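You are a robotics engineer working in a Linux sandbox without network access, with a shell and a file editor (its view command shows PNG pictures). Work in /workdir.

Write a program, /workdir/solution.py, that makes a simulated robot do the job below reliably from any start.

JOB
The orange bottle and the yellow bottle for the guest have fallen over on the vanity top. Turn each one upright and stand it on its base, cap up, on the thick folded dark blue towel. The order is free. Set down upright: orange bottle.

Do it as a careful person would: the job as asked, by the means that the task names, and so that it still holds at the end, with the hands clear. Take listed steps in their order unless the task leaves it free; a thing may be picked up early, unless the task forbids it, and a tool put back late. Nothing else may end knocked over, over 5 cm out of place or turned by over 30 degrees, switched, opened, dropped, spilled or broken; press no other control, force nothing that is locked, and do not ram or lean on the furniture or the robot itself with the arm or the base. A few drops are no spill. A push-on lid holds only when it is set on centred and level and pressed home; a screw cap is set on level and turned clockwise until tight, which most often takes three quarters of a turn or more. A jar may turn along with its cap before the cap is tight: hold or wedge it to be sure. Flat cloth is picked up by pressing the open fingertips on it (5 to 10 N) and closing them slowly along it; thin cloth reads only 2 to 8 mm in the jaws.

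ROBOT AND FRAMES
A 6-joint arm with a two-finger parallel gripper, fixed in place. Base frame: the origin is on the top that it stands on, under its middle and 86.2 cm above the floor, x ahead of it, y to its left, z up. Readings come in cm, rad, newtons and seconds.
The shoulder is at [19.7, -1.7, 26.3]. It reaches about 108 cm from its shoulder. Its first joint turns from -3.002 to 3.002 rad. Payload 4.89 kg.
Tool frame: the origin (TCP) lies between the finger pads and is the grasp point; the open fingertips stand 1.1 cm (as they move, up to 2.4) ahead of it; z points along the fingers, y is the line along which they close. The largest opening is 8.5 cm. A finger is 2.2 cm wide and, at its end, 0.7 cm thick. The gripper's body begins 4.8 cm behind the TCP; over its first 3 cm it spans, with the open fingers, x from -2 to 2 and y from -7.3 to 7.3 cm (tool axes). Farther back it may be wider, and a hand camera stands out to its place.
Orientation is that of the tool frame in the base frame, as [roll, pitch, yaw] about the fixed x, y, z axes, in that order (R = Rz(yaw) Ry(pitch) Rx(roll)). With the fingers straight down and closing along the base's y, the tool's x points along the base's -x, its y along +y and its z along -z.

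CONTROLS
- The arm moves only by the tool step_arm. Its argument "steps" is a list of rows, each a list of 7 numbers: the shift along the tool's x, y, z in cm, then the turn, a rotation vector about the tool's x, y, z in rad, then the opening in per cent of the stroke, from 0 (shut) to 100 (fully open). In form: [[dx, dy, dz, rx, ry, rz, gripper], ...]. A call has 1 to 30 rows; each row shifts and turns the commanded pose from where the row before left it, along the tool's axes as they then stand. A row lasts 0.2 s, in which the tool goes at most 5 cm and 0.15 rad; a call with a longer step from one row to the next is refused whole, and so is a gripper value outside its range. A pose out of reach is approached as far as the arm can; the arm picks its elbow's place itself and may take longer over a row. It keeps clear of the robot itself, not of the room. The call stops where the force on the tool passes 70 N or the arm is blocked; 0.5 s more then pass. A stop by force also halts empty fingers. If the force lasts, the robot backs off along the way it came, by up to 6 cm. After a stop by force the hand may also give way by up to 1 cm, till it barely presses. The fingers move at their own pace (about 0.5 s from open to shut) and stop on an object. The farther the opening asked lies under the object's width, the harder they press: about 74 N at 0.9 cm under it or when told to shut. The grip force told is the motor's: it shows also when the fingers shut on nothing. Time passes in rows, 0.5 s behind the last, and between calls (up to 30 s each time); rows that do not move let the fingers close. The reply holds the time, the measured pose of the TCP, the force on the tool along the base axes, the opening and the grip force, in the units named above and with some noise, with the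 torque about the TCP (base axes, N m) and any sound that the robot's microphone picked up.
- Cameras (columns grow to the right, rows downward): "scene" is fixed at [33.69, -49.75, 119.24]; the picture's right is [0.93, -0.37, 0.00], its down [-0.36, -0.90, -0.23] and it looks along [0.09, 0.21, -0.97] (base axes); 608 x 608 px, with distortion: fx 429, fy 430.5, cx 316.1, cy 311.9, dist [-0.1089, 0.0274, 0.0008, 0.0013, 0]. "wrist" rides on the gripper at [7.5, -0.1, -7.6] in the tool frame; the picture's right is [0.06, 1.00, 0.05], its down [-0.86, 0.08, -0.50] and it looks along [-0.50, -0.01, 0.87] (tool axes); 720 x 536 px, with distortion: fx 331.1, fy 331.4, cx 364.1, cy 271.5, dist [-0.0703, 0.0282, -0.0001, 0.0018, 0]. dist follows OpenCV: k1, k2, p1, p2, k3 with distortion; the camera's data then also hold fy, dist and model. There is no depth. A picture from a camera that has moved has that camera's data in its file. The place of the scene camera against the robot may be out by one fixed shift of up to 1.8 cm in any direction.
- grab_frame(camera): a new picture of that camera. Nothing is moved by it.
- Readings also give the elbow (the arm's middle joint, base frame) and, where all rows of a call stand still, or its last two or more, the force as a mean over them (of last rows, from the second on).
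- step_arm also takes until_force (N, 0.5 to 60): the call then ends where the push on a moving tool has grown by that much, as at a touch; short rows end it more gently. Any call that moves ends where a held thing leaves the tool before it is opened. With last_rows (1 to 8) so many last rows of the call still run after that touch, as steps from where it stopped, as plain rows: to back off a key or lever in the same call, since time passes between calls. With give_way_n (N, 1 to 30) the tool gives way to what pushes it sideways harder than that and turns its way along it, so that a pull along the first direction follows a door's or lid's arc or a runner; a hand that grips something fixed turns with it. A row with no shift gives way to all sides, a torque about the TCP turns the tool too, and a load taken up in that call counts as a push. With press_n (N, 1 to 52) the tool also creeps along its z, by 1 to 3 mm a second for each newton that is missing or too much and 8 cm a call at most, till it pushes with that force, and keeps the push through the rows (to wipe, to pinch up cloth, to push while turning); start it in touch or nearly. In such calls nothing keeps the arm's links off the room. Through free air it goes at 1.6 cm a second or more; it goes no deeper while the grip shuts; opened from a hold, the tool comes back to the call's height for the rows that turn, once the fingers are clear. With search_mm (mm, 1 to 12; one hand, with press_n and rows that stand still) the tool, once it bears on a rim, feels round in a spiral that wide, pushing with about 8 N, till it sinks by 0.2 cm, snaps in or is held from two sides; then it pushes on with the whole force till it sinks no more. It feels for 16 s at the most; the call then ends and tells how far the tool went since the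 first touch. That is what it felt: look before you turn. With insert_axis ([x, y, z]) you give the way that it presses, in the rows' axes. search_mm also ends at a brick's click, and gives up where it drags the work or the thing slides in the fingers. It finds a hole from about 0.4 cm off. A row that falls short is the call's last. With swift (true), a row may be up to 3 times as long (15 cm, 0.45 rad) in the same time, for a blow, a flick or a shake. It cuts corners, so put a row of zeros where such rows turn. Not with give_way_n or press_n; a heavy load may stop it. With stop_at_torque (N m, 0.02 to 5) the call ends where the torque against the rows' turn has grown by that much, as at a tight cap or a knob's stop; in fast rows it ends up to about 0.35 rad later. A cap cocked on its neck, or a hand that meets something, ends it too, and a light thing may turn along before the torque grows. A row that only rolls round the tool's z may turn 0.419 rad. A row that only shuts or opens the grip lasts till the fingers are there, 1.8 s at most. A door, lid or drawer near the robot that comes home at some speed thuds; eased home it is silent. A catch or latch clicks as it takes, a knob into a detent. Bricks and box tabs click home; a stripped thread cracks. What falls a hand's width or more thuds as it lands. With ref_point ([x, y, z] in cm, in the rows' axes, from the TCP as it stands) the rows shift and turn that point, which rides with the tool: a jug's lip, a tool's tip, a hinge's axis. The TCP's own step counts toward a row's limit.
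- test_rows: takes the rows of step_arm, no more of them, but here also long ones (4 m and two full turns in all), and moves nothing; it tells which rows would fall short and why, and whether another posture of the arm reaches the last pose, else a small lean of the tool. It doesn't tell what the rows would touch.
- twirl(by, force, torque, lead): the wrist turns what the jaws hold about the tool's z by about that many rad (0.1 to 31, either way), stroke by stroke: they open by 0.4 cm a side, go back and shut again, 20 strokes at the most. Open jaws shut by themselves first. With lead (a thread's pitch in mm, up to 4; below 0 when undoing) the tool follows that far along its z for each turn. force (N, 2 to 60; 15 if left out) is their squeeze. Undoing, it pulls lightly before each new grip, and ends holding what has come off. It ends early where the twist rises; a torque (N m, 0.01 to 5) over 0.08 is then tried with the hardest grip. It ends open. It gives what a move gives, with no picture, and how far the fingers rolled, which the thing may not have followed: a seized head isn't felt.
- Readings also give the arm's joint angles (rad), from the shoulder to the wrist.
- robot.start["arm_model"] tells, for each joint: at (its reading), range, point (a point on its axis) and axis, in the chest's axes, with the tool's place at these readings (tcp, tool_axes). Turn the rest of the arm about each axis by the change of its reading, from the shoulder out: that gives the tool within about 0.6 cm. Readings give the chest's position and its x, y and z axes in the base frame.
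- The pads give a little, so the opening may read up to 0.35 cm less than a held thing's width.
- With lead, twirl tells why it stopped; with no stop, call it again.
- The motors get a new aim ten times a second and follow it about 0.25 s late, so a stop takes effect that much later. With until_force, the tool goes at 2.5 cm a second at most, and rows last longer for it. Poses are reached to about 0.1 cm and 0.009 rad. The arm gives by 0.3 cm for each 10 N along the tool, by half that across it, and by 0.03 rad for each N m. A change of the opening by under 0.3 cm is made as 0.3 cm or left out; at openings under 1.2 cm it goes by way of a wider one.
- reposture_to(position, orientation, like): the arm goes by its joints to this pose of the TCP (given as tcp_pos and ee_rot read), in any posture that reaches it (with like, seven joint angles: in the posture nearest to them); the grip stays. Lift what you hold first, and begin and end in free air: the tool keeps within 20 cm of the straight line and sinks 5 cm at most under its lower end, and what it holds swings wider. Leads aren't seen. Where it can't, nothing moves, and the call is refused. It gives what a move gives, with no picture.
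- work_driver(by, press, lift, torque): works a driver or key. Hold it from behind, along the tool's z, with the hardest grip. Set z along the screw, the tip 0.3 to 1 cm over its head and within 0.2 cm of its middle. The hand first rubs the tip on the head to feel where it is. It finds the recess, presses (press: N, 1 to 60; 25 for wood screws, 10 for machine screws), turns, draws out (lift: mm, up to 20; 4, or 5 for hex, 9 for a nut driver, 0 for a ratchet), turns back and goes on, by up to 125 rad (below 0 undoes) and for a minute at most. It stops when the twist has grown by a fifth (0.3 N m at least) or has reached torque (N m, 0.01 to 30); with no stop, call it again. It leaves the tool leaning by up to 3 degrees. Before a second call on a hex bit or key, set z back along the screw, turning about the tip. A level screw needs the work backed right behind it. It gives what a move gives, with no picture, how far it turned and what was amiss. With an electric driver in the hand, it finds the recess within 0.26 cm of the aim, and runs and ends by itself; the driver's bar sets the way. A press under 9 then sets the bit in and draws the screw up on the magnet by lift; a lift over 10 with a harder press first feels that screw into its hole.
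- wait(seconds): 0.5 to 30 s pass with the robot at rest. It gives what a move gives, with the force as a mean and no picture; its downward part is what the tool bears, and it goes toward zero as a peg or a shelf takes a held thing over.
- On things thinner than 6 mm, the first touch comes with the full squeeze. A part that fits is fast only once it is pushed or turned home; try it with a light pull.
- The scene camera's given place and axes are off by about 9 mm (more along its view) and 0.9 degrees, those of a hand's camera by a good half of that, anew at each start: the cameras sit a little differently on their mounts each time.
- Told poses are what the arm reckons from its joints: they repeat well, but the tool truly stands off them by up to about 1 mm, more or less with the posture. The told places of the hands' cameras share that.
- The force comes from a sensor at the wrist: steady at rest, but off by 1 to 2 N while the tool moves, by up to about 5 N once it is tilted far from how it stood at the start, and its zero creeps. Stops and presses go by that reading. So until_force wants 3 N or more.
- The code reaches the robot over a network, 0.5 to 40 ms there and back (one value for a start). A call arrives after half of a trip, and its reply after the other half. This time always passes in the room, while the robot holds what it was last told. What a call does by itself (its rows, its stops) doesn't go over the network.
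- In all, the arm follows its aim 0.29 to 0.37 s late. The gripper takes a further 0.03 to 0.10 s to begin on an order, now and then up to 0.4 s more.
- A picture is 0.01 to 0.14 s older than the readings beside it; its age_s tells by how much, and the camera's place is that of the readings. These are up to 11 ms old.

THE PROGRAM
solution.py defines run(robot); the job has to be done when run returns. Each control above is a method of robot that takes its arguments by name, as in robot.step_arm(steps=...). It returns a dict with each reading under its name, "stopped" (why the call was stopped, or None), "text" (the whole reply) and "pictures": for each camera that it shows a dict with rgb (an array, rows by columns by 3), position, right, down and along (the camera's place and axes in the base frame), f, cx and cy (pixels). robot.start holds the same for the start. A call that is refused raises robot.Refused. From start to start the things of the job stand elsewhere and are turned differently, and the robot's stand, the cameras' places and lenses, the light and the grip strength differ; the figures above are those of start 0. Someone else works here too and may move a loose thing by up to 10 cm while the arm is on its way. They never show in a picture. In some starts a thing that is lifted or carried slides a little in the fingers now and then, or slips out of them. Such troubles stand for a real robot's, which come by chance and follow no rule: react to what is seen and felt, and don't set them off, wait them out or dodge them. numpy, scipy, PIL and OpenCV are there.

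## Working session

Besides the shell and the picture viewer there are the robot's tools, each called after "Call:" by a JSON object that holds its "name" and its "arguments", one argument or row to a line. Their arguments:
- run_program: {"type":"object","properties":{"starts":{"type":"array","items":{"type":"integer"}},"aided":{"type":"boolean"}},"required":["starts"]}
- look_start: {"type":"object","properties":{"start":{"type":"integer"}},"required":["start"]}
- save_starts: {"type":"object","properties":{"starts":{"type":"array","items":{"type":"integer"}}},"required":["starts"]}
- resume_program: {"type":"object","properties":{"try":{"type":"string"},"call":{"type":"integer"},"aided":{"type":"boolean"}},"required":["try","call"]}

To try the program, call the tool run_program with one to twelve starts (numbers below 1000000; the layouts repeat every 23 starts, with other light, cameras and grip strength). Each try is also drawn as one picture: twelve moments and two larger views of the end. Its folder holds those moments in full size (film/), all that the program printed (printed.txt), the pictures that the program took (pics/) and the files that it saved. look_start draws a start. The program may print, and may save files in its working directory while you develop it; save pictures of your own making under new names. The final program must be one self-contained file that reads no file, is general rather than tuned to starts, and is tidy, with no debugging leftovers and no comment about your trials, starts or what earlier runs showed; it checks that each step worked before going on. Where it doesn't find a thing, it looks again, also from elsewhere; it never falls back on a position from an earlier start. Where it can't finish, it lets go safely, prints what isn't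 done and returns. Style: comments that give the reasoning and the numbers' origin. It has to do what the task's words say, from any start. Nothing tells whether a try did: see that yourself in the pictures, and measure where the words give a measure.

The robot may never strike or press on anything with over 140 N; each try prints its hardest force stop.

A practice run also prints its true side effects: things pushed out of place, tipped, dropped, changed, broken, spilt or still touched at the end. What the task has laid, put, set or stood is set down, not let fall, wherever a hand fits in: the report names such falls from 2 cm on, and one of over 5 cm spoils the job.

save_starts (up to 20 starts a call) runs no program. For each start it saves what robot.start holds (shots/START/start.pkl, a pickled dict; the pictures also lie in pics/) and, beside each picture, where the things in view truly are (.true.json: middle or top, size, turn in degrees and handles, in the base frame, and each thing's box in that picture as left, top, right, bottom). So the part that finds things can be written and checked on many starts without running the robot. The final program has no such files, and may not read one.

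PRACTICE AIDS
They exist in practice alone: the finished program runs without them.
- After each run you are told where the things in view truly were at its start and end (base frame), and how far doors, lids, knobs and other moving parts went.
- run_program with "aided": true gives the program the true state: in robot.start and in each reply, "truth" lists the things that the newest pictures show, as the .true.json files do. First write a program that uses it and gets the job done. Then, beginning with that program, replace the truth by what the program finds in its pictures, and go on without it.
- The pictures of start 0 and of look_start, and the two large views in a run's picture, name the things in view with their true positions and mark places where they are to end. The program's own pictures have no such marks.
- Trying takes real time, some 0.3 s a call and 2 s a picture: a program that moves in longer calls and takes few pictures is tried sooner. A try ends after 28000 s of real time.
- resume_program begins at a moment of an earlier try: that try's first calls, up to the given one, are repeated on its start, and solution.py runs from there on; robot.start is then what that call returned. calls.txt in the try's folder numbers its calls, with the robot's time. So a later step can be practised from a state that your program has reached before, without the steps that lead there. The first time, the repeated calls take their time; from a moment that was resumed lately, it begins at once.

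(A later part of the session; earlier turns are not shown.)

View /workdir/tmp/a.png

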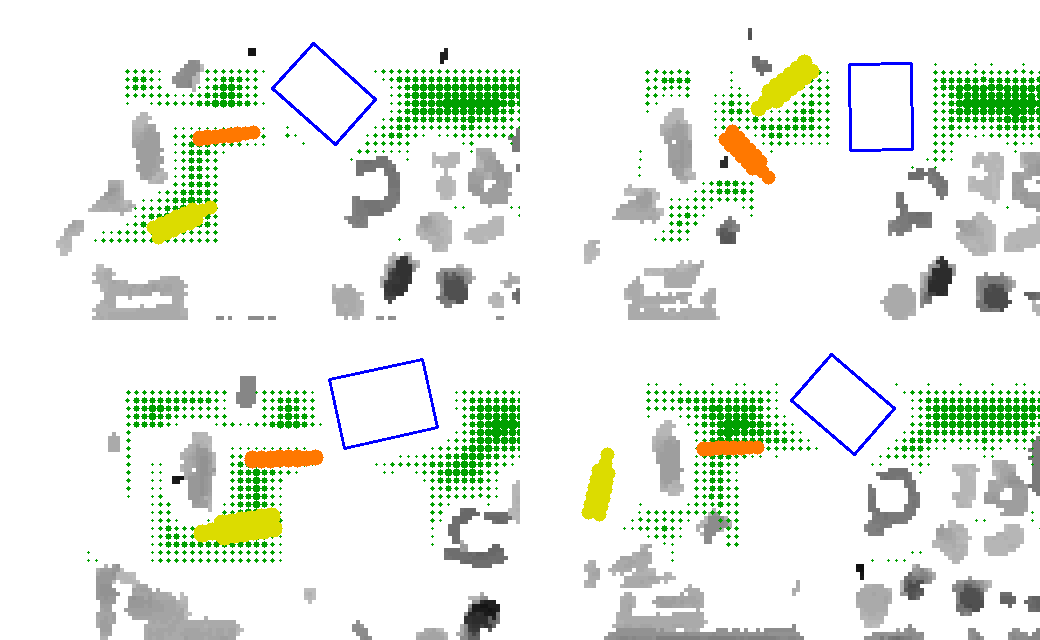

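```bash
cd /workdir && wc -l src/*.py && cat src/g_job.py
```

```text
   163 src/a_geo.py
   267 src/b_view.py
   328 src/c_bottle.py
   261 src/d_room.py
   332 src/e_plan.py
    96 src/f_arm.py
   564 src/g_job.py
  2011 total


# --------------------------------------------------------------------- job

SHAPES = (YELLOW, ORANGE)  # the broader one first: its flat face finds the surer rest against the other
PRESS = 8.0  # this much more than a bottle's weight packs the soft towel into a seat
LID_PRESS = 45.0  # a flip lid snaps shut under about 35 on its middle
UPRIGHT = 14 * DEG  # with more lean a bottle's weight is no longer over its foot: it has fallen
MOST_COST = 14.0  # a plan that costs more would take the arm over a centimetre into something
MOST_MOVES = 40  # the job takes three; the rest are for mishaps
MOST_REGRIPS = 8  # after so many, a loose hold has to do


def other(shape):
    return YELLOW if shape is ORANGE else ORANGE


class Load:
    """The bottle in the jaws.

    slip tells how it sits there, against a square hold: slid along and across
    itself, turned between the pads, and askew to them.
    """

    def __init__(self, bottle, skew, view):
        self.bottle, self.width = bottle, view.width
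        self.plumb = bottle.lean < UPRIGHT  # whether it has hung upright all the time, with nothing to turn it
        self.weight = 3.0  # a usual weight, until it has been lifted
        self.square = bottle.pose.inverse() @ view.tool
        self.hand = hand_balls(view.tool.inverse() @ view.pose, view.width)[FINGER_BALLS:]
        pixels, rays = view.rays_into_jaws()
        shown = bottle.shape.cells_at(self.square.apply(rays[:, 0]) / bottle.length) == 0
        self.pixels, self.rays = pixels[shown], rays[shown]
        # On its flat faces the jaws turn it square; on its edges they may leave some of the skew with which they met it.
        self.flat = abs(self.square.R[1, 1]) > 0.5
        slips = np.outer(np.linspace(0, 0 if self.flat else skew, 21), [0, 0, 0, 1])
        self.slip = slips[np.argmin(self.wrong(slips, view).sum(1) + 40 * np.abs(slips[:, 3]))]
        self.trust = np.where(self.wrong(self.slip[None], view)[0] > 0, 0.3, 1.0)  # less where the model errs
        self.give = self.widths(self.slip[None])[0] - view.width

    def holds(self, slips):
        along, across, turned, skew = slips.T[..., None]
        inward = unit(level(self.square.R[:, 2]))
        return Pose(self.square.p + along * UP + across * inward,
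                    turn(skew * inward) @ self.square.R @ turn(turned * [0, 1, 0]))

    @property
    def hold(self):
        """The tool's pose in the bottle's frame."""
        return self.holds(self.slip)

    def loose(self, exact):
        """Whether it has slid out to the fingertips, or, for exact work, to its neck, where it may swivel."""
        along, across, turned, _ = self.slip
        return across < -1.2 or (exact and (along > 2.75 or abs(turned) > 6 * DEG))

    def held_by(self, tool):
        return self.bottle.at(tool @ self.hold.inverse())

    def widths(self, slips):
        """The jaws' opening for each slip; the pads are 2.2 wide."""
        shape, length, skew = self.bottle.shape, self.bottle.length, slips[:, 3]
        pad = self.holds(slips).apply(grid_of([-1, 0, 1], [0], np.linspace(-1.6, 1.6, 5)).reshape(-1, 3))
        square = 2 * length * shape.depth(pad / length, int(self.flat)).max(1)
        return square / np.cos(skew) + 2.2 * np.abs(skew)

    def wrong(self, slips, view):
        """For each slip and pixel, how far the picture denies it. Dark pixels tell nothing of the colour."""
        shape, length = self.bottle.shape, self.bottle.length
        coloured = view.sample(view.colour(shape.colour), self.pixels) > 0.5
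        lit = np.interp(view.sample(view.balanced().max(2), self.pixels), (0.08, 0.2), (0, 1))
        looks = np.array([shape.meets_colour(hold.apply(self.rays) / length) for hold in self.holds(slips)])
        return (looks != coloured) * np.maximum(coloured, lit)

    def costs(self, slips, view):
        """How badly each slip explains picture and opening; a change has to explain the more, the larger it is."""
        change = slips - self.slip
        costs = self.wrong(slips, view) @ self.trust
        costs += 25 * np.maximum(np.abs(self.widths(slips) - self.give - view.width) - 0.05, 0)
        costs += 20 * np.maximum(-ball_gaps(placed(self.holds(slips), self.hand), self.bottle.balls()) - 0.3, 0)
        costs += 3 * change.any(1) + np.abs(change) @ [0.7, 2, 80 if self.plumb else 28, 300 if self.flat else 60]
        return costs + 4 * np.maximum(-change[:, 0], 0)  # it hardly ever slides up

    def track(self, view):
        """Find the slip that fits this view: many random ones, the best of which are varied ever less."""
        random = np.random.default_rng(0)
        slips = self.slip + random.normal(0, [0, 0.8, 0.06 if self.plumb else 0.25, 0.02], (500, 4))
        slips[:, 0] = random.random(500) ** 2 * (self.bottle.length - self.square.p[2])
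        for spread in (1, 0.8, 0.6, 0.4, 0.3, 0.2):
            slips[-1] = self.slip
            slips = np.repeat(slips[np.argsort(self.costs(slips, view))[:15]], 12, 0)
            noise = random.normal(0, spread, slips.shape) * [0.5, 0.5, 0.07, 0.04]
            noise[::12] = 0
            slips += noise * (random.random(slips.shape) < 0.6)
        self.slip = slips[self.costs(slips, view).argmin()]


class Job:
    def __init__(self, robot):
        self.arm = Arm(robot)
        self.room = Room(self.arm.overview(), self.arm.told_camera)
        self.calibrated = False
        self.sights = {}  # for each shape, the views in which it was last found
        self.missed = {}  # for each shape that a look did not find, the bottle as it was expected
        self.blocked = []  # tool poses at which the hand met something
        self.load = None
        self.regrips = 0
        self.doubtful_lids = set()  # the shapes whose flip lid has slid past a pad, which may have caught its thumb tab

    # Moving and looking

    def go(self, path, pace, **guard):
        """Follow a path, at whose end the hand has to arrive."""
        stopped = self.arm.follow(path, pace, **guard)
        distance, angle = self.arm.pose.off(path[-1])
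        if stopped or distance > 1.0 or angle > 4 * DEG:
            self.check_grip()
            if self.load and "left the tool" in str(stopped):
                raise Slid("the bottle slid in the fingers")
            self.blocked.append(self.arm.pose)
            raise Trouble(f"the hand ended {distance:.1f} cm short of its goal ({stopped or 'not stopped'})")

    def slide(self, goal, pace, **guard):
        self.go(line(self.arm.pose, goal), pace, **guard)

    def travel(self, goal):
        """Go round everything to a pose: briskly through free air, slowly and feeling where it gets tight."""
        load = (self.load.bottle, self.load.hold) if self.load else ()
        found = route(self.room, self.arm.pose, goal, self.arm.width, *load)
        if not found:
            raise Trouble("there is no clear way for the hand")
        _, path, crowding = found
        if load:
            self.load.plumb &= max(self.load.held_by(tool).lean for tool in path) < UPRIGHT
        tight = ndimage.maximum_filter1d(crowding, 5)[1:] > 0.3
        cuts = [0, *np.nonzero(np.diff(tight))[0] + 1, len(tight)]
        for begin, end in zip(cuts, cuts[1:]):
            if tight[begin]:
                self.go(path[begin:end + 1], 1.0, until_force=15)
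            else:
                self.go(path[begin:end + 1], 3.0 if load else 4.5)
        self.arm.rest()

    def watch(self, eye, target, twist=0.0):
        with contextlib.suppress(Trouble):  # a picture from as far as the hand got will do
            self.travel(watch_pose(self.room, eye, target, twist))
        return self.arm.look()

    def survey(self, offset):
        """Look over the whole top within reach, and map it."""
        room, arm = self.room, self.arm
        if self.calibrated and room.towel is None:  # the last survey may have gone the wrong way
            room.vanity, room.side = find_vanity(arm.overview())
            room.field = None
        # The camera zigzags, so that no straight edge runs along all of its steps, and the hand twists.
        zigzag = np.array([0, -7, 7, 0, -7, 7, 0, -7, 7, -1]) + offset
        twists = (0.8, 0.5, 0.1, -0.3, -0.6, -0.6, -0.3, 0.1, 0.3, 0.0)
        stops = [([26 + 58 * part, 12 + 12 * part + aside, 52], [14 + 84 * part, 24 + 8 * part, 10 * part], twist)
                 for part, aside, twist in zip(np.linspace(0, 1, len(zigzag)), zigzag, twists)]
        views = [self.watch(room.at(eye), room.at(target), twist) for eye, target, twist in reversed(stops)]
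        if not self.calibrated:
            arm.seat, self.calibrated = calibrate(views), True
            room.camera = arm.told_camera @ arm.seat
            for view in views:
                view.pose = view.told @ arm.seat
        room.take_in(surface_points(views))
        self.study(views, (-8, 122), (-6, room.MIRROR))

    def look_round(self, place):
        """Look at what is near a place, from four sides."""
        target = level(place) + UP * np.clip(place[2], 8, 16)
        sides = np.arctan2(*(place - HUB)[1::-1]) + np.array([-125, -45, 45, 125]) * DEG
        eyes = target + 22 * heading(sides) + 30 * UP
        if np.linalg.norm(eyes[-1] - self.arm.pose.p) < np.linalg.norm(eyes[0] - self.arm.pose.p):
            eyes = eyes[::-1]
        views = [self.watch(eye, target) for eye in eyes]
        x, y, _ = self.room.local(place)
        self.study(views, (x - 26, x + 26), (max(y - 26, -6), min(y + 26, self.room.MIRROR)))

    def study(self, views, along, across):
        """Find bottles and towel in this part of the top; a bottle that was there and is not found counts as missing."""
        room = self.room

        def cells(step, heights):
            return room.at(grid_of(np.arange(*along, step), np.arange(*across, step), room.table + np.array(heights)))

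        def covered(place, margin):
            x, y, _ = room.local(place)
            return along[0] + margin < x < along[1] - margin and across[0] < y < across[1] - margin

        for shape in SHAPES:
            if shape not in room.bottles or covered(room.bottles[shape].middle, 8):
                known = self.missed[shape] = room.bottles.pop(shape, self.missed.get(shape))
                bottle = known and known.confirmed(room.sights_of(known, views))
                if not bottle:
                    unhidden = [view.without(room.bottles.values(), shape.colour) for view in views]
                    bottle = find_bottle(shape, unhidden, cells(1.5, np.arange(1, 32, 1.5)), known and known.length)
                if bottle:
                    room.bottles[shape], self.sights[shape] = bottle, room.sights_of(bottle, views)
        views = [view.without(room.bottles.values()) for view in views]
        if room.towel is None or covered(room.towel.pose.p, 16):
            towel = find_towel(views, cells(0.5, [Towel.THICKNESS / 2])[:, :, 0])
            # Bottles and their shadows may hide much of it, so it has moved only if it shows outside its old place.
            if towel and not (room.towel and room.towel.covers(towel)):
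                room.towel = towel
        room.map()
        room.map_bare(views, cells(0.5, [0.0])[:, :, 0])

    def stands(self, shape):
        """Whether this bottle was last seen upright on the towel."""
        bottle, towel = self.room.bottles.get(shape), self.room.towel
        return bool(bottle and towel and bottle.lean < UPRIGHT and towel.inside(bottle.pose.p) > 1.5
                    and bottle.pose.p[2] < towel.pose.p[2] + 1)

    # Taking a bottle

    def choose(self, bottle, plans):
        """The best of these grips and standing poses for which the robot confirms the whole way."""
        def cost(plan):
            offsets = [pose.off(met) for pose in (plan[1].take, plan[2] @ plan[1].hold) for met in self.blocked]
            return plan[0] + 0.7 * sum(distance < STAND_OFF and angle < 8 * DEG for distance, angle in offsets)

        least, best, ways_there = MOST_COST, None, {}
        for plan in sorted(plans, key=cost):
            if cost(plan) > least:
                break
            _, grip, stand = plan
            if grip.take not in ways_there:
                ways_there[grip.take] = route(self.room, self.arm.pose, grip.take.backed(STAND_OFF), OPEN)
            there, down = ways_there[grip.take], stand @ grip.hold
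            lifted = grip.take.shifted(grip.lift)
            carry = there and route(self.room, lifted, arrival(down), grip.width, bottle, grip.hold)
            if carry and cost(plan) + carry[0] < least and self.arm.can_follow(Pose.join(
                    [there[1][10::10], grip.take, carry[1][::5], down.shifted(-UP), down.backed(STAND_OFF)])):
                least, best = cost(plan) + carry[0], (grip, stand)
        if best is None:
            raise NoWay(f"no way was found to move the {bottle.shape.colour} bottle")
        return best

    def confirm(self, bottle):
        """The bottle as a new, close picture and the earlier ones show it; it has to be where it was."""
        view = self.arm.look()
        views = [view] + self.sights[bottle.shape]
        seen = bottle.fitted(views, NEAR)
        if seen.gap_to(bottle) > 2.0 or seen.match([view]) < FAIR_MATCH:
            raise Trouble(f"the {bottle.shape.colour} bottle is not where it was")
        self.room.bottles[bottle.shape], self.sights[bottle.shape] = seen, views
        return seen

    def take(self, bottle, grip, exact=False):
        """Grip the bottle and lift it."""
        arm = self.arm
        self.travel(grip.take.backed(STAND_OFF))
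        seen = self.confirm(bottle)
        change = seen.pose @ bottle.pose.inverse()
        place = change.apply(grip.take.p)
        place[2] = max(place[2], min(grip.take.p[2] - 0.2, self.room.table + 3))
        take = Pose(place, turn(UP * turn_vector(change.R)) @ grip.take.R)
        before = take.backed(STAND_OFF - 1)
        self.go(Pose.join([line(arm.pose, before), line(before, take)]), 0.5, until_force=7)
        empty = arm.rest()
        load = self.load = self.close_on(seen)
        with contextlib.suppress(Slid):
            if level(grip.lift).any():
                self.go(take.shifted([0 * UP, UP, UP + level(grip.lift)]), 0.4)
            self.slide(take.shifted(grip.lift), 1.2)
        load.weight = max(empty - arm.rest(), 1.5)  # the sensor is good to about 1 N
        self.check_hold()
        self.check_firm(exact, take if self.room.on_top(seen) and not level(grip.lift).any() else None)

    def close_on(self, bottle):
        """Shut the jaws on a bottle, which they centre and turn square."""
        arm = self.arm
        arm.grip(0)
        tool, pose = arm.pose, bottle.pose
        if bottle.lean < 3 * DEG:  # it stands on a flat foot, straighter than pictures can tell
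            pose = Pose(bottle.middle - 0.5 * bottle.length * UP, axes_from(UP, pose.R[:, 0]))
        height = pose.inverse().apply(tool.p)[2]
        across = pose.R.T @ tool.R[:, 1]
        k = np.abs(across[:2]).argmax()
        width = bottle.widths(height)[k]
        if not -0.8 < arm.width - width < 1.2:  # it reads wider while the bottle sits askew
            raise Trouble(f"the jaws shut to {arm.width:.1f} cm on a bottle of {width:.1f} cm")
        squaring = turn_between(np.sign(across[k]) * pose.R[:, k], tool.R[:, 1])
        R = turn(squaring) @ pose.R
        gripped = tool.apply(tool.inverse().apply(pose.apply(height * UP)) * [1, 0, 1])
        skew = squaring @ R @ unit(level(R.T @ tool.R[:, 2]))
        return Load(bottle.at(Pose(gripped - height * R[:, 2], R)), skew, arm.look())

    def check_grip(self):
        if self.load and self.arm.width < 0.8 * self.load.width:
            self.arm.rest()  # for the jaws to shut, if they are empty
        if self.load and self.arm.width < 0.4:
            load, self.load = self.load, None
            self.room.bottles[load.bottle.shape] = load.held_by(self.arm.pose)
            if load.flat:
                self.doubtful_lids.add(load.bottle.shape)
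            raise Trouble(f"the {load.bottle.shape.colour} bottle has slipped out of the fingers")

    def check_hold(self):
        """Make sure that the bottle is still held, and note how it sits in the fingers."""
        self.check_grip()
        load = self.load
        load.track(self.arm.look())
        if load.hold.p[2] > load.bottle.length - 1.0:
            self.doubtful_lids.add(load.bottle.shape)

    def check_firm(self, exact, put_back=None):
        """Give up a loose hold for a new one; with a tool pose, the bottle is put back there at once."""
        if self.load.loose(exact) and self.regrips < MOST_REGRIPS:
            self.regrips += 1
            if put_back is not None:
                self.lower(put_back.shifted(-UP))
                self.open_up()
            raise Trouble("the bottle slid too far in the fingers")

    # Standing it up

    def carry(self, grip, stand, over):
        """Bring the held bottle to a pose over the one in which it is to stand, however it slides in the fingers."""
        load = self.load
        allowed = max(stand_costs(self.room, load.bottle, grip, stand)[0] + 0.5, 1.0)

        def check_room():
            if stand_costs(self.room, load.bottle, load, stand)[0] > allowed:
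                raise Trouble("as the bottle now sits in the fingers, the arm has no room to set it down")

        for _ in range(3):
            check_room()
            with contextlib.suppress(Slid):
                self.travel(arrival(stand @ load.hold))
            self.check_hold()
            if self.arm.pose.off(arrival(stand @ load.hold))[0] < 4.5:
                break
        for _ in range(3):
            check_room()
            with contextlib.suppress(Slid):
                self.slide(over @ load.hold, 1.0, until_force=15)
            self.arm.rest()
            self.check_hold()
            if load.held_by(self.arm.pose).gap_to(load.bottle.at(over)) < 0.5:
                break

    def withdraw(self, bottle):
        """Draw the open hand away from a bottle."""
        self.room.bottles[bottle.shape], self.sights[bottle.shape] = bottle, []
        self.go(reachable(line(self.arm.pose, self.arm.pose.backed(STAND_OFF))), 1.2)
        self.arm.grip(OPEN)

    def lower(self, goal, pace=0.12):
        """Go toward this pose until something bears the bottle, and tell whether it does."""
        for _ in range(4):  # a jolt can stop the hand too, so a stop counts only if it comes again at once
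            before = self.arm.pose
            stopped = self.arm.follow(reachable(line(before, goal)), pace, until_force=self.load.weight + 3)
            self.check_grip()
            if not stopped or self.arm.pose.off(before)[0] < 0.4:
                break
        return bool(stopped)

    def open_up(self):
        """Let go of a bottle on something hard: a little at first, for it to settle between the fingers."""
        self.load = None
        for opening in (self.arm.width + 0.5, self.arm.width + 1.5, OPEN):
            self.arm.grip(opening)

    def set_on_top(self, grip, stand):
        """Set the held bottle down on the hard top."""
        arm, load = self.arm, self.load
        self.carry(grip, stand, stand.shifted(HOVER * UP))
        if not (self.lower(stand.shifted(1.5 * UP) @ load.hold, 0.5) or self.lower(stand.shifted(-5 * UP) @ load.hold)):
            raise Trouble("the bottle did not come down on the top")
        foot = load.held_by(arm.pose).pose
        self.open_up()
        bottle = load.bottle.at(Pose([*foot.p[:2], stand.p[2]], axes_from(stand.R[:, 2], foot.R[:, 0])))
        self.withdraw(bottle)
        self.confirm(bottle)

    def seat(self, way_down):
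        """Press the bottle into the towel along these poses, then ease off until the towel bears just its weight."""
        arm, load, room = self.arm, self.load, self.room
        free = arm.rest()
        way_down = Pose.join([way_down, way_down[-1].shifted(-5 * UP)])
        arm.follow(Pose.join([arm.pose, way_down @ load.hold]), 0.4, until_force=load.weight + PRESS)
        push = arm.rest() - free
        self.check_hold()
        if push < 1.5 or load.held_by(arm.pose).pose.p[2] > room.towel.pose.p[2] + 1:
            self.blocked.append(arm.pose)
            raise Trouble("the bottle did not come down on the towel")
        for _ in range(8):
            if abs(push - load.weight) < 0.4:
                break
            # The push doubles with each 0.35 cm or so.
            ease = np.clip(0.5 * np.log(max(push, 0.5) / load.weight), -0.3, 0.7)
            self.slide(arm.pose.shifted(ease * UP), 0.2)
            push = arm.rest() - free

    def let_go(self, bottle, steadying, palm_step):
        """Ease fingers and palm off a seated bottle by small steps, from the pose in which they steady it.

        On the soft towel a bottle topples if it is let go at once, but it stays once it has come to rest.
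        If it follows the hand instead, it is set right again.
        """
        arm, width = self.arm, max(self.arm.width, self.load.width)
        self.load = None
        away = -unit(level(steadying.R[:, 2]))
        for _ in range(4):
            arm.grip(width + 0.4)
            arm.follow(line(arm.pose, steadying), 0.2, until_force=6)
            for wider in (0.75, 1.1):
                arm.follow(line(arm.pose, arm.pose.shifted(palm_step * away)), 0.03)
                arm.rest(1.5)
                arm.grip(width + wider)
            arm.rest(1.5)
            trace, before = bottle.traced(arm.look(), 0.8), arm.pose
            arm.grip(width + 2.1)
            arm.follow(line(before, before.shifted(0.8 * away)), 0.05)
            arm.rest(1.5)
            view = arm.look()
            # At the hand's height it has stayed, or has followed either finger, the palm, or both.
            moves = [back * away + aside * before.R[:, 1] for back in (0, 0.8) for aside in (0, 0.5, -0.5)]
            stayed, *followed = [trace.at(trace.pose.shifted(move)).match([view], 0.15) for move in moves]
            if stayed > max(followed) - 0.1:
                break
        arm.grip(roomy(width))
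        self.withdraw(bottle)

    def shut_lid(self, shape):
        """Press the flip lid of a bottle that stands on the hard top home, with the shut fingertips."""
        arm, bottle = self.arm, self.room.bottles[shape]
        self.doubtful_lids.discard(shape)
        twists = np.arange(0, 360, 30) * DEG
        tools = Pose(bottle.on_axis(shape.top) + finger_tip(0) * UP,
                     turn(np.outer(twists, UP)) @ axes_from(-UP, bottle.pose.R[:, 1]))
        costs = pose_costs(self.room, [(tools, 0, None), (tools.backed(STAND_OFF), 0, None)], bottle)
        tool = tools[np.argmin(costs + 0.5 * np.sin(twists) ** 2)]  # with their width from hinge to tab
        self.travel(tool.backed(STAND_OFF))
        if bottle.overlap([arm.look()]) <= 0:
            raise Trouble(f"the {shape.colour} bottle is not where it was")
        arm.grip(0)
        self.slide(tool.backed(4), 0.5, until_force=15)  # an open lid stands up to 4 high
        arm.follow(line(arm.pose, tool.backed(-2)), 0.21, until_force=LID_PRESS)
        arm.follow(line(arm.pose, arm.pose.backed(3)), 0.15)  # gently, as the bottle may have tipped a little
        self.withdraw(bottle)
        self.look_round(bottle.middle)

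    def stand_on_top(self, shape):
        room, bottle = self.room, self.room.bottles[shape]
        plans = plans_for_top(room, bottle, grips_for(room, bottle))
        if bottle.lean > 45 * DEG:
            plans += plans_for_laying(room, bottle)
        grip, stand = self.choose(bottle, plans)
        self.take(bottle, grip)
        self.set_on_top(grip, stand)

    def stand_first(self, shape):
        bottle = self.room.bottles[shape]
        second = self.room.bottles.get(other(shape), bottle)
        grip, stand = self.choose(bottle, plans_for_first(self.room, bottle, second))
        self.take(bottle, grip)
        over = stand.shifted((SINK + HOVER) * UP)
        self.carry(grip, stand, over)
        self.room.dents.append(stand.p)
        self.seat(line(over, stand))
        self.let_go(self.load.held_by(self.arm.pose), self.arm.pose, 0.0)
        self.look_round(self.room.bottles[shape].middle)

    def stand_second(self, shape):
        bottle, first = self.room.bottles[shape], self.room.bottles[other(shape)]
        grip, stand = self.choose(bottle, plans_for_second(self.room, bottle, first))
        self.take(bottle, grip, exact=True)
        bottle = self.load.bottle
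        way_down = Pose.join([beside(first, bottle, stand.R, rise) for rise in np.linspace(SINK + HOVER, 0, 9)])
        stand = way_down[-1]
        self.carry(grip, stand, way_down[0])
        self.check_firm(exact=True)
        self.seat(way_down)
        # The palm takes the first bottle's thrust, and rights it a little, till both have settled.
        hold = grip.hold.shifted(min(self.load.hold.p[2] - grip.hold.p[2], 1.5) * UP)
        nudge = (palm_gaps(bottle, hold) + NUDGE) * unit(level(hold.R[:, 2]))
        self.let_go(bottle.at(stand), stand @ hold.shifted(nudge), 0.15)
        self.look_round((first.middle + self.room.bottles[shape].middle) / 2)

    # Deciding what to do next

    def next_move(self):
        """The move that the bottles call for as they were last seen, and the bottle to be moved; None if there is none."""
        room = self.room
        done = [shape for shape in SHAPES if self.stands(shape)]
        left = [shape for shape in SHAPES if shape in room.bottles and shape not in done]
        if not left or room.towel is None:
            return None
        if done and room.towel.inside(room.bottles[left[0]].points()).max() > -1.0:
            return self.stand_on_top, done[0]  # alone, it would topple as the other is taken off the towel
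        for shape in left:
            if room.bottles[shape].lean > UPRIGHT:
                return self.stand_on_top, shape
        for shape in done + left:
            if shape in self.doubtful_lids:
                return self.shut_lid if room.on_top(room.bottles[shape]) else self.stand_on_top, shape
        if not done:
            return self.stand_first, left[0]
        first = room.bottles[done[0]]
        side = leaning_side(first)
        # With too little lean it may topple the other way; leaning sideways, it may slide off the second's edge.
        sound = side @ first.axis > 2 * DEG and abs(np.cross(UP, side) @ first.axis) < (2.4 + 0.6 * len(room.dents)) * DEG
        if not (sound and plans_for_second(room, room.bottles[left[0]], first)):
            return self.stand_first, done[0]
        return self.stand_second, left[0]

    def put_down(self):
        """Be rid of the held bottle: stand it on the bare top, or else lower it till something bears it."""
        arm, load = self.arm, self.load
        arm.follow(reachable(line(arm.pose, arm.pose.shifted(LIFT * UP))), 0.5, until_force=15)
        grip = Grip(0.0, arm.pose, 0 * UP, load.hold, load.width)
        for _, _, stand in plans_for_top(self.room, load.held_by(arm.pose), [grip])[::4]:
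            if self.load:
                with contextlib.suppress(Trouble):
                    self.set_on_top(grip, stand)
        if self.load:
            self.lower(arm.pose.shifted((self.room.table - arm.pose.p[2]) * UP), 0.4)
            self.room.bottles[load.bottle.shape] = load.held_by(arm.pose)
            self.open_up()

    def recover(self, shape):
        """Get the hand free, and look for the bottle that it was after."""
        arm, room = self.arm, self.room
        if self.load:
            with contextlib.suppress(Trouble):
                self.put_down()
        bottle = room.bottles[shape]
        arm.grip(OPEN)
        if np.linalg.norm(arm.pose.p - bottle.middle) < 0.6 * bottle.length:
            arm.follow(reachable(line(arm.pose, arm.pose.backed(STAND_OFF))), 1.0, until_force=15)
        self.look_round(bottle.middle)

    def do(self):
        """Work until both bottles are seen to stand on the towel; gives the last trouble met."""
        room, trouble, stuck = self.room, None, 0
        for _ in range(MOST_MOVES):
            for offset in (0.0, 6.0, -5.0):  # each further survey looks from other places
                if room.towel is None or len(room.bottles) < len(SHAPES):
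                    self.survey(offset)
            step = self.next_move()
            if step is None or stuck > 2:
                break
            move, shape = step
            if stuck:  # stood elsewhere and turned, the bottle may be easier to take
                move = self.stand_on_top
            try:
                move(shape)
                stuck = 0
            except Trouble as error:
                trouble, stuck = error, stuck + 1 if isinstance(error, NoWay) else 0
                self.recover(shape)
        return trouble


def run(robot):
    job = Job(robot)
    trouble = job.do()
    for shape in SHAPES:
        if not job.stands(shape):
            why = trouble if shape in job.room.bottles and job.room.towel else "it or the towel was not found"
            print(f"Not done: the {shape.colour} bottle was not seen to stand on the towel ({why}).")
```

```bash
cd /workdir && cat src/e_plan.py
```

```text
# ---------------------------------------------------------------- planning

STAND_OFF = 8.0  # the hand comes and goes along its z by this much, which frees the fingers from a bottle
LIFT = 4.0  # a bottle goes straight up by this much before it is carried off
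HOVER = 6.5  # and arrives this far over its place, which allows for a slide of 4 cm in the fingers
SINK = 2.6  # how far a bottle sinks into the towel by its weight, as measured by touch
DETOUR = 2.0  # the cost of one more move; a gap that shrinks to a touch costs 1
LEAN = 5 * DEG  # the first bottle is stood with this much lean, so that it can only settle against the second
NUDGE = 0.3  # the second is then tipped toward it by this much at the shoulder, so that they share the lean


@dataclass
class Grip:
    cost: float
    take: Pose  # the tool's pose for gripping
    lift: np.ndarray  # the shift that then frees the bottle
    hold: Pose  # the tool's pose in the bottle's frame once the jaws have squared it
    width: float


def roomy(width):
    """The opening at which the fingers pass a bottle of this width freely."""
    return min(OPEN, width + 3.0)


def strain(q):
    """A cost for joints near the end of their range, which would leave no room for corrections."""
    spare = np.minimum(q - JOINT_LOW, JOINT_HIGH - q)
    return (np.maximum(1 - spare / 0.3, 0) ** 2).sum(1)


def pose_costs(room, stages, bottle=None):
    """For alternatives that each pass through these stages (poses, opening, hold): their cost, infinite if out of reach."""
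    joints = [joints_for(poses, 0.04) for poses, _, _ in stages]
    sound = np.all([np.abs(q - joints[0]).max(1) < 1.0 for q in joints], axis=0)
    costs = np.full(len(sound), np.inf)
    if sound.any():
        costs[sound] = np.max([room.crowding(q[sound], width, bottle, hold) + strain(q[sound])
                               for q, (_, width, hold) in zip(joints, stages)], axis=0)
    return costs


def watch_pose(room, eye, target, twist=0.0):
    """A tool pose from which the hand camera sees the target, as near to this eye and twist as it can be."""
    easy = room.at([50, 18, 55])
    poses, costs = [], []
    for pull, more in itertools.product(np.linspace(0, 1, 15), (0, 0.4, -0.4, 0.8, -0.8)):
        place = eye + pull * (easy - eye)
        out = unit(level(place - HUB))
        R = turn(turn_between(-UP, unit(target - place))) @ axes_from(-UP, turn(UP * (twist + more)) @ np.cross(UP, out))
        poses.append(Pose(place, R @ turn([-8 * DEG, 0, 0])))  # aimed low, as the fingers hide the picture's foot
        costs.append(2 * pull + 0.5 * abs(more))
    tools = Pose.join(poses) @ room.camera.inverse()
    return tools[np.argmin(costs + 3 * pose_costs(room, [(tools, OPEN, None)]))]


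def holds_for(bottle, face, tilt, height, short, camera):
    """The tool's poses in a bottle's frame, for arrays of these choices.

    The hand comes from one of the four sides (0 and 2: it then grips the flat
    faces), tilted toward the cap, at a height on the bottle, stopping a little
    short of its axis, with the camera toward the cap (1) or the foot (-1).
    """
    toward, cos, sin = heading(face * 90 * DEG), np.cos(tilt)[:, None], np.sin(tilt)[:, None]
    z, x = -cos * toward - sin * UP, camera[:, None] * (cos * UP - sin * toward)
    return Pose(np.outer(height * bottle.length, UP) + short[:, None] * toward, np.stack([x, np.cross(z, x), z], -1))


def palm_gaps(bottle, holds):
    """For tool poses in a bottle's frame, its gap to the palm, which is 4 wide and begins 4.8 behind the TCP."""
    points = holds.inverse().apply(bottle.shape.rings[:, ::12].reshape(-1, 3) * bottle.length)
    return np.where(np.abs(points[..., 0]) < 2, points[..., 2], np.inf).min(-1) + 4.8


def way_out(room, bottle):
    """The shift that lifts a bottle clear: straight up, but out from under the robot's plate if need be."""
    distance, way = grid_of(np.arange(0, 15, 2), np.arange(0, 360, 20) * DEG).reshape(-1, 2).T
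    shifts = distance[:, None] * heading(way)
    low, high = (placed(bottle.pose.shifted(shifts + rise * UP), bottle.balls()) for rise in (1, LIFT + 2))
    if room.stand_gaps(high[0]) > 0.7:
        return LIFT * UP
    costs = 0.03 * distance + tightness(room.stand_gaps(high), 2.0) + tightness(room.thing_gaps(low), 3.0)
    return shifts[costs.argmin()] + LIFT * UP


def grips_for(room, bottle, faces=(0, 1, 2, 3), tilts=range(0, 56, 5)):
    """The best few ways to grip a bottle by its body, as it lies or stands."""
    lying = bottle.lean > 45 * DEG
    frame = bottle.pose
    if lying:  # a slight roll is left to the jaws, so that both fingertips stay off the table
        up = frame.R.T @ UP
        roll = (np.arctan2(up[1], up[0]) + 45 * DEG) % (90 * DEG) - 45 * DEG
        frame = frame @ Pose(np.zeros(3), turn(UP * np.clip(roll, -12 * DEG, 12 * DEG)))
    # A lying bottle that is too wide for the jaws is taken by its neck.
    heights = (0.34, 0.42, 0.48, 0.54, 0.6, 0.68, 0.92) if lying else (0.56, 0.62, 0.67, 0.72)
    face, tilt, height, short, camera = grid_of(faces, np.multiply(tilts, DEG), heights,
                                                np.arange(-0.8, 1.7, 0.4), (1, -1)).reshape(-1, 5).T
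    holds = holds_for(bottle, face, tilt, height, short, camera)
    broad = face.round() % 2 == 1
    widths = np.where(broad, *bottle.widths(height * bottle.length))
    palm = palm_gaps(bottle, holds)
    rest = ball_gaps(placed(holds, hand_balls(room.camera, OPEN)[FINGER_BALLS + PALM_BALLS:]), bottle.balls())
    lens = ball_gaps(placed(holds, np.array([[*room.camera.p, 0]])), bottle.balls())
    costs = tightness(rest, 1.0) + tightness(lens, NEAREST + 1.5) + 2 * np.maximum(widths - 7.0, 0)
    costs += 20 * (face - face.round()) ** 2
    if lying:  # near its centre of mass
        costs += 12 * (height - 0.42) ** 2 + 3 * broad * np.abs(height - 0.42) + 0.3 * (height < 0.4)
        costs += 0.2 * short ** 2 + tightness(palm, 1.3)
    else:  # by its flat faces, high enough to hang plumb, deep in the hand, and so that the camera sees past the cap
        costs += 30 * (height - 0.67) ** 2 + broad + 0.12 * (short + 0.8) ** 2 + 0.5 * (camera < 0) + 2 * tilt ** 2
    usable = np.nonzero((palm > 0.4) & (rest > 0.2) & (widths < OPEN - 0.35))[0]

    # Where the wrist cannot meet the bottle squarely, the hand comes askew and the jaws turn the bottle.
    k, skew = (a.ravel() for a in np.meshgrid(usable, np.array([0, 6, -6, 12, -12, 24, -24, 36, -36]) * DEG))
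    square = frame @ holds[k]
    takes = Pose(square.p, turn(np.outer(skew, UP)) @ square.R)
    costs = costs[k] + (1 + broad[k]) * (np.abs(skew) / (14 * DEG if lying else 22 * DEG)) ** 1.5
    tips = (takes.p + finger_tip(widths[k])[:, None] * takes.R[:, :, 2])[:, 2]
    tips -= 1.1 * np.abs(takes.R[:, 2, 0]) + (widths[k] / 2 + 0.7) * np.abs(takes.R[:, 2, 1])
    costs += tightness(tips - room.table, 0.7)
    sound = (costs < 6) & (takes.R[:, 2, 2] < (-0.5 if lying else 0.1))
    k, takes, costs = k[sound], takes[sound], costs[sound]
    if not len(k):
        return []
    lift = way_out(room, bottle)
    costs += pose_costs(room, [(poses, OPEN, None) for poses in
                               (takes, takes.backed(STAND_OFF), takes.shifted(lift))], bottle)
    grips = {}
    for i in np.argsort(costs)[:np.isfinite(costs).sum()]:
        kind = face[k[i]], round(tilt[k[i]] / DEG) // 10, camera[k[i]]
        if kind not in grips and len(grips) < 10:
            grips[kind] = Grip(costs[i], takes[i], lift, holds[k[i]], widths[k[i]])
    return list(grips.values())


def arrival(tools):
    """Where the hand ends its way with a bottle that it is to set down at these tool poses: higher, and a little short."""
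    return tools.shifted((SINK + HOVER) * UP - 4 * unit(level(tools.R[..., 2])))


def stand_costs(room, bottle, grip, stands):
    """What it costs to bring the gripped bottle to each of these standing poses, and to leave it there."""
    tools = stands @ grip.hold
    return pose_costs(room, [(tools.shifted(-UP), roomy(grip.width), None), (arrival(tools), grip.width, grip.hold),
                             (tools.backed(STAND_OFF), roomy(grip.width), None)], bottle)


def plate_costs(room, bottle, stands):
    """A cost for standing a bottle close to the robot's plate, which may reach out over the towel."""
    return 3 * tightness(box_gaps(placed(stands, bottle.balls()), *room.STAND[0]) - 0.5, 1.5)


def ranked(room, bottle, options):
    """From (grip, standing poses, further costs), the (cost, grip, standing pose) within reach, the best first."""
    plans = []
    for grip, stands, costs in options:
        costs = costs + grip.cost + stand_costs(room, bottle, grip, stands) + plate_costs(room, bottle, stands)
        order = np.argsort(costs)[:np.isfinite(costs).sum()]
        sectors = np.arctan2(stands.R[order, 1, 0], stands.R[order, 0, 0]) // (20 * DEG)  # the best for each heading
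        plans += [(costs[k], grip, stands[k]) for k in order[np.unique(sectors, return_index=True)[1]]]
    return sorted(plans, key=lambda plan: plan[0])


def bare_spots(room, bottle):
    """The best few places on the bare top near a bottle, and their costs."""
    spots, free = room.bare[:, :3], room.bare[:, 3]

    def distances(place):
        return np.linalg.norm(level(spots - place), axis=1)

    costs = 2 * tightness(free - 3.5, 6.5) + 0.01 * distances(bottle.on_axis(0.42))
    costs += 0.03 * np.maximum(np.abs(distances(HUB) - 55) - 15, 0)  # within easy reach
    costs += tightness(-room.towel.inside(spots) - 4, 4.0)
    costs += 0.04 * np.maximum(bottle.length - room.local(spots)[:, 1], 0)  # not to topple off the top
    for other in room.bottles.values():
        costs += (other.shape is not bottle.shape) * tightness(distances(other.middle) - 10, 6.0)
    chosen = []
    for k in np.argsort(costs):
        if len(chosen) < 8 and np.all(np.linalg.norm(spots[chosen] - spots[k], axis=1) > 5):
            chosen.append(k)
    return spots[chosen], costs[chosen]


def plans_for_top(room, bottle, grips):
    """Ways to stand a bottle on the bare top nearby, turned so that it can then be taken by its flat faces."""
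    spots, costs = bare_spots(room, bottle)
    yaws = turn(np.outer(np.arange(0, 360, 12) * DEG, UP))
    stands = Pose.join([Pose(spots[:, None], yaws)])
    next_holds = holds_for(bottle, *grid_of((0, 2), [5 * DEG], [0.67], [-0.8], [1]).reshape(-1, 5).T)
    next_costs = [pose_costs(room, [(takes, OPEN, None), (takes.backed(STAND_OFF), OPEN, None)], bottle)
                  for takes in (stands @ hold for hold in next_holds)]
    costs = np.repeat(costs, len(yaws)) + np.min(next_costs, axis=0)
    return ranked(room, bottle, [(grip, stands, costs) for grip in grips])


def plans_for_laying(room, bottle):
    """Ways to lay a bottle on the bare top, for where no grip with which it could be stood up is within reach."""
    spots, spot_costs = bare_spots(room, bottle)
    yaws = turn(np.outer(np.arange(0, 360, 20) * DEG, UP))
    options = []
    faces = np.add.outer(range(4), np.arange(-20, 21, 10) / 90).ravel()  # the hand may also come a little from the side
    for grip in grips_for(room, bottle, faces, range(-50, 51, 10)):
        face = round(np.arctan2(*-grip.hold.R[1::-1, 2]) / (90 * DEG))  # this one stays on top
        level_axes = axes_from(heading(face * 90 * DEG), UP).T
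        middles = spots + bottle.widths(0.6 * bottle.length)[face % 2] / 2 * UP
        rests = Pose.join([Pose(middles[:, None], yaws @ level_axes)]).backed(bottle.length / 2)
        costs = DETOUR + np.repeat(spot_costs, len(yaws))
        for ends in (rests.p, rests.backed(-bottle.length).p):
            costs += 0.3 * np.maximum(4 - room.within_bare(ends), 0)
        options.append((grip, rests, costs))
    return ranked(room, bottle, options)


def facing(grip, ways):
    """The axes of an upright bottle for which the gripping hand is on the side of each of these headings."""
    return turn(np.outer(ways - np.arctan2(*-grip.hold.R[1::-1, 2]), UP))


def leaning_side(bottle):
    """The level direction of the flat face toward which a standing bottle leans."""
    side = unit(level(bottle.pose.R[:, 1]))
    return side if side @ bottle.axis > 0 else -side


def plans_for_second(room, bottle, first):
    """Ways to stand a bottle with its narrow edge under the first one's lean, the hand on its far side."""
    side = leaning_side(first)
    askew = np.arange(-24, 25, 8) * DEG
    options = []
    for grip in grips_for(room, bottle, (0, 2)):
        stands = Pose.join([beside(first, bottle, R) for R in facing(grip, np.arctan2(side[1], side[0]) + askew)])
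        options.append((grip, stands, (askew / (25 * DEG)) ** 2 + tightness(room.towel.inside(stands.p) - 3, 2.0)))
    return [plan for plan in ranked(room, bottle, options) if room.towel.inside(plan[2].p) > 2.5]


def plans_for_first(room, bottle, second):
    """Ways to stand the first bottle on the towel, leaning toward a place to which the second can be brought."""
    grips, second_grips = grips_for(room, bottle, (0, 2)), grips_for(room, second, (0, 2))
    if not second_grips:
        return []
    towel = room.towel
    u, v, slant = grid_of(np.arange(-5, 6) * towel.half[0] / 8.5, np.arange(-4, 5) * towel.half[1] / 6,
                          np.arange(0, 360, 11.25) * DEG).reshape(-1, 3).T
    way = slant + turn_vector(towel.pose.R)[2]
    feet = towel.pose.apply(np.column_stack([u, v, -SINK + 0 * u]))
    apart = (0.12 * bottle.length + 0.2 * second.length + 1) * heading(way)  # half a thickness, half a width, the lean
    middles, second_feet = feet + apart / 2, feet + apart
    leaning = turn(LEAN * np.cross(UP, heading(way)))
    costs = 3 * tightness(towel.inside(feet) - 3, 5.0) + 3 * tightness(towel.inside(second_feet) - 3, 5.0)
    # The towel bears the pair most evenly across its middle, on a diagonal.
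    costs += 3 * np.cos(2 * slant) ** 2 + 0.2 * np.linalg.norm(level(middles - towel.pose.p), axis=1)
    costs += plate_costs(room, second, Pose(second_feet, turn(np.outer(way, UP))))
    costs += 0.03 * np.maximum(5 - room.local(middles + 25 * heading(way))[:, 1], 0)  # not to topple off the top
    for dent in room.dents:  # where it did not stand well before
        costs += tightness(np.linalg.norm(level(feet - dent), axis=1), 4.0)
    crosswise = Pose(feet, leaning @ turn(np.outer(way + 90 * DEG, UP)))
    best = np.argsort(costs + plate_costs(room, bottle, crosswise))[:500]
    way, feet, second_feet, leaning, costs = (a[best] for a in (way, feet, second_feet, leaning, costs))
    then = copy.copy(room)
    then.bottles = {}
    costs += np.min([grip.cost + stand_costs(then, second, grip, Pose(second_feet, facing(grip, way)))
                     for grip in second_grips], axis=0)
    return ranked(room, bottle, [(grip, Pose(feet, leaning @ facing(grip, way + hand)), costs)
                                 for grip in grips for hand in (90 * DEG, -90 * DEG)])


def beside(first, bottle, axes, rise=0.0):
    """The pose with these axes in which a bottle just clears the leaning first one, its foot higher by rise."""
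    side = leaning_side(first)
    own, theirs = bottle.at(Pose(np.zeros(3), axes)).points(), first.points() - first.pose.p
    own_heights, their_heights = own[:, :, 2].mean(1) + rise, theirs[:, :, 2].mean(1)
    lid = 0.4 * (their_heights > 0.9 * first.length)  # the lid's hinge and thumb tab stand out
    distance = ((theirs @ side).max(1) + lid
                + np.interp(their_heights, own_heights, (own @ -side).max(1), left=-9, right=-9)).max()
    # Its edge is to meet the middle of the first one's shoulder.
    ring = own[len(own) // 2]
    aside = level(first.on_axis(0.6) - first.pose.p - ring[np.argmin(ring @ side)])
    # The gap closes as its foot meets the towel, which then begins to give under the first bottle.
    gap = np.interp(rise, (0, SINK + 1, SINK + HOVER), (-0.1, 0.15, 0.8))
    return Pose(first.pose.p + rise * UP + aside + (distance + gap - aside @ side) * side, axes)


def line(start, goal, ease=np.linspace(0, 1, 21)[:, None]):
    return Pose(start.p + ease * (goal.p - start.p), start.R @ turn(ease * turn_vector(start.R.T @ goal.R)))


def reachable(path):
    """As much of a path as the arm can follow."""
    return path[np.minimum(np.arange(len(path)), np.isfinite(joints_for(path[1:])[:, 0]).cumprod().sum())]


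def route(room, start, goal, width, bottle=None, hold=None):
    """The best of several arched paths between two tool poses: cost, path and its crowding; None if all would touch.

    The tool goes straight and turns either way round, or goes as the joints take it.
    """
    t = np.linspace(0, 1, 81)[:, None]
    ease = 3 * t ** 2 - 2 * t ** 3
    spare = np.minimum(0.5 * t - 0.15, 0)  # the arm may begin at the very end of its reach
    ends = joints_for(Pose.join([start, goal]), spare[[0, -1]])
    if np.isnan(ends).any():
        return None
    pointer = UP if hold is None else hold.R.T @ UP  # what is tipped no more than needed: the bottle, or the tool
    swing = turn_between(start.R @ pointer, goal.R @ pointer)
    twist = turn_vector(start.R.T @ turn(-swing) @ goal.R) @ pointer
    ways = [Pose(start.p + ease * (goal.p - start.p), turn(ease * swing) @ start.R @ turn(ease * angle * pointer))
            for angle in (twist, twist - np.copysign(2 * np.pi, twist))]
    ways.append(poses_at(ends[0] + ease * (ends[1] - ends[0])))
    least, best = np.inf, None
    for way, arch, aside in itertools.product(ways, (0, 7, 14, 22, 32, 44), (0, 16, -16)):
        path = way.shifted(3 * t * (1 - t) * arch * UP + 3 * ease * (1 - ease) * aside * room.vanity.R[:, 1])
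        q = joints_for(path, spare)
        steps = np.abs(np.diff(q, axis=0)).max(1)
        cost = 0.006 * (arch + abs(aside)) + 0.05 * steps.sum()
        if not (steps.max() < 0.25 and cost < least):
            continue
        crowding = room.crowding(q, width, bottle, hold) + tightness(path.p[:, 2] - room.table - 2.5, 3.0)
        # However tight the ends are, the path has to leave that behind within a few centimetres.
        near_ends = np.maximum(1 - cdist(path.p, path.p[[0, -1]]) / 6, 0)
        excess = (crowding - (near_ends * crowding[[0, -1]]).max(1)).max()
        cost += 2 * excess + 2 * crowding.mean() + 0.3 * strain(q).max()
        if hold is not None:  # should the bottle slip, it is to land on the bare top, not on the floor or on a thing
            cost += 0.05 * np.maximum(10 - room.local(path.p)[:, 1], 0).mean()
            caps = placed(path @ hold.inverse(), bottle.balls())[:, -1]
            cost += 0.3 * np.clip(3 - room.within_bare(caps), 0, 5).mean()
            leans = np.arccos(np.clip((path.R @ pointer)[:, 2], -1, 1))
            cost += 3 * (leans.max() - leans[[0, -1]].max())  # tipped, it may turn in the fingers
        if cost < least and excess < 2.5:
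            least, best = cost, (cost, path, crowding)
    return best
```

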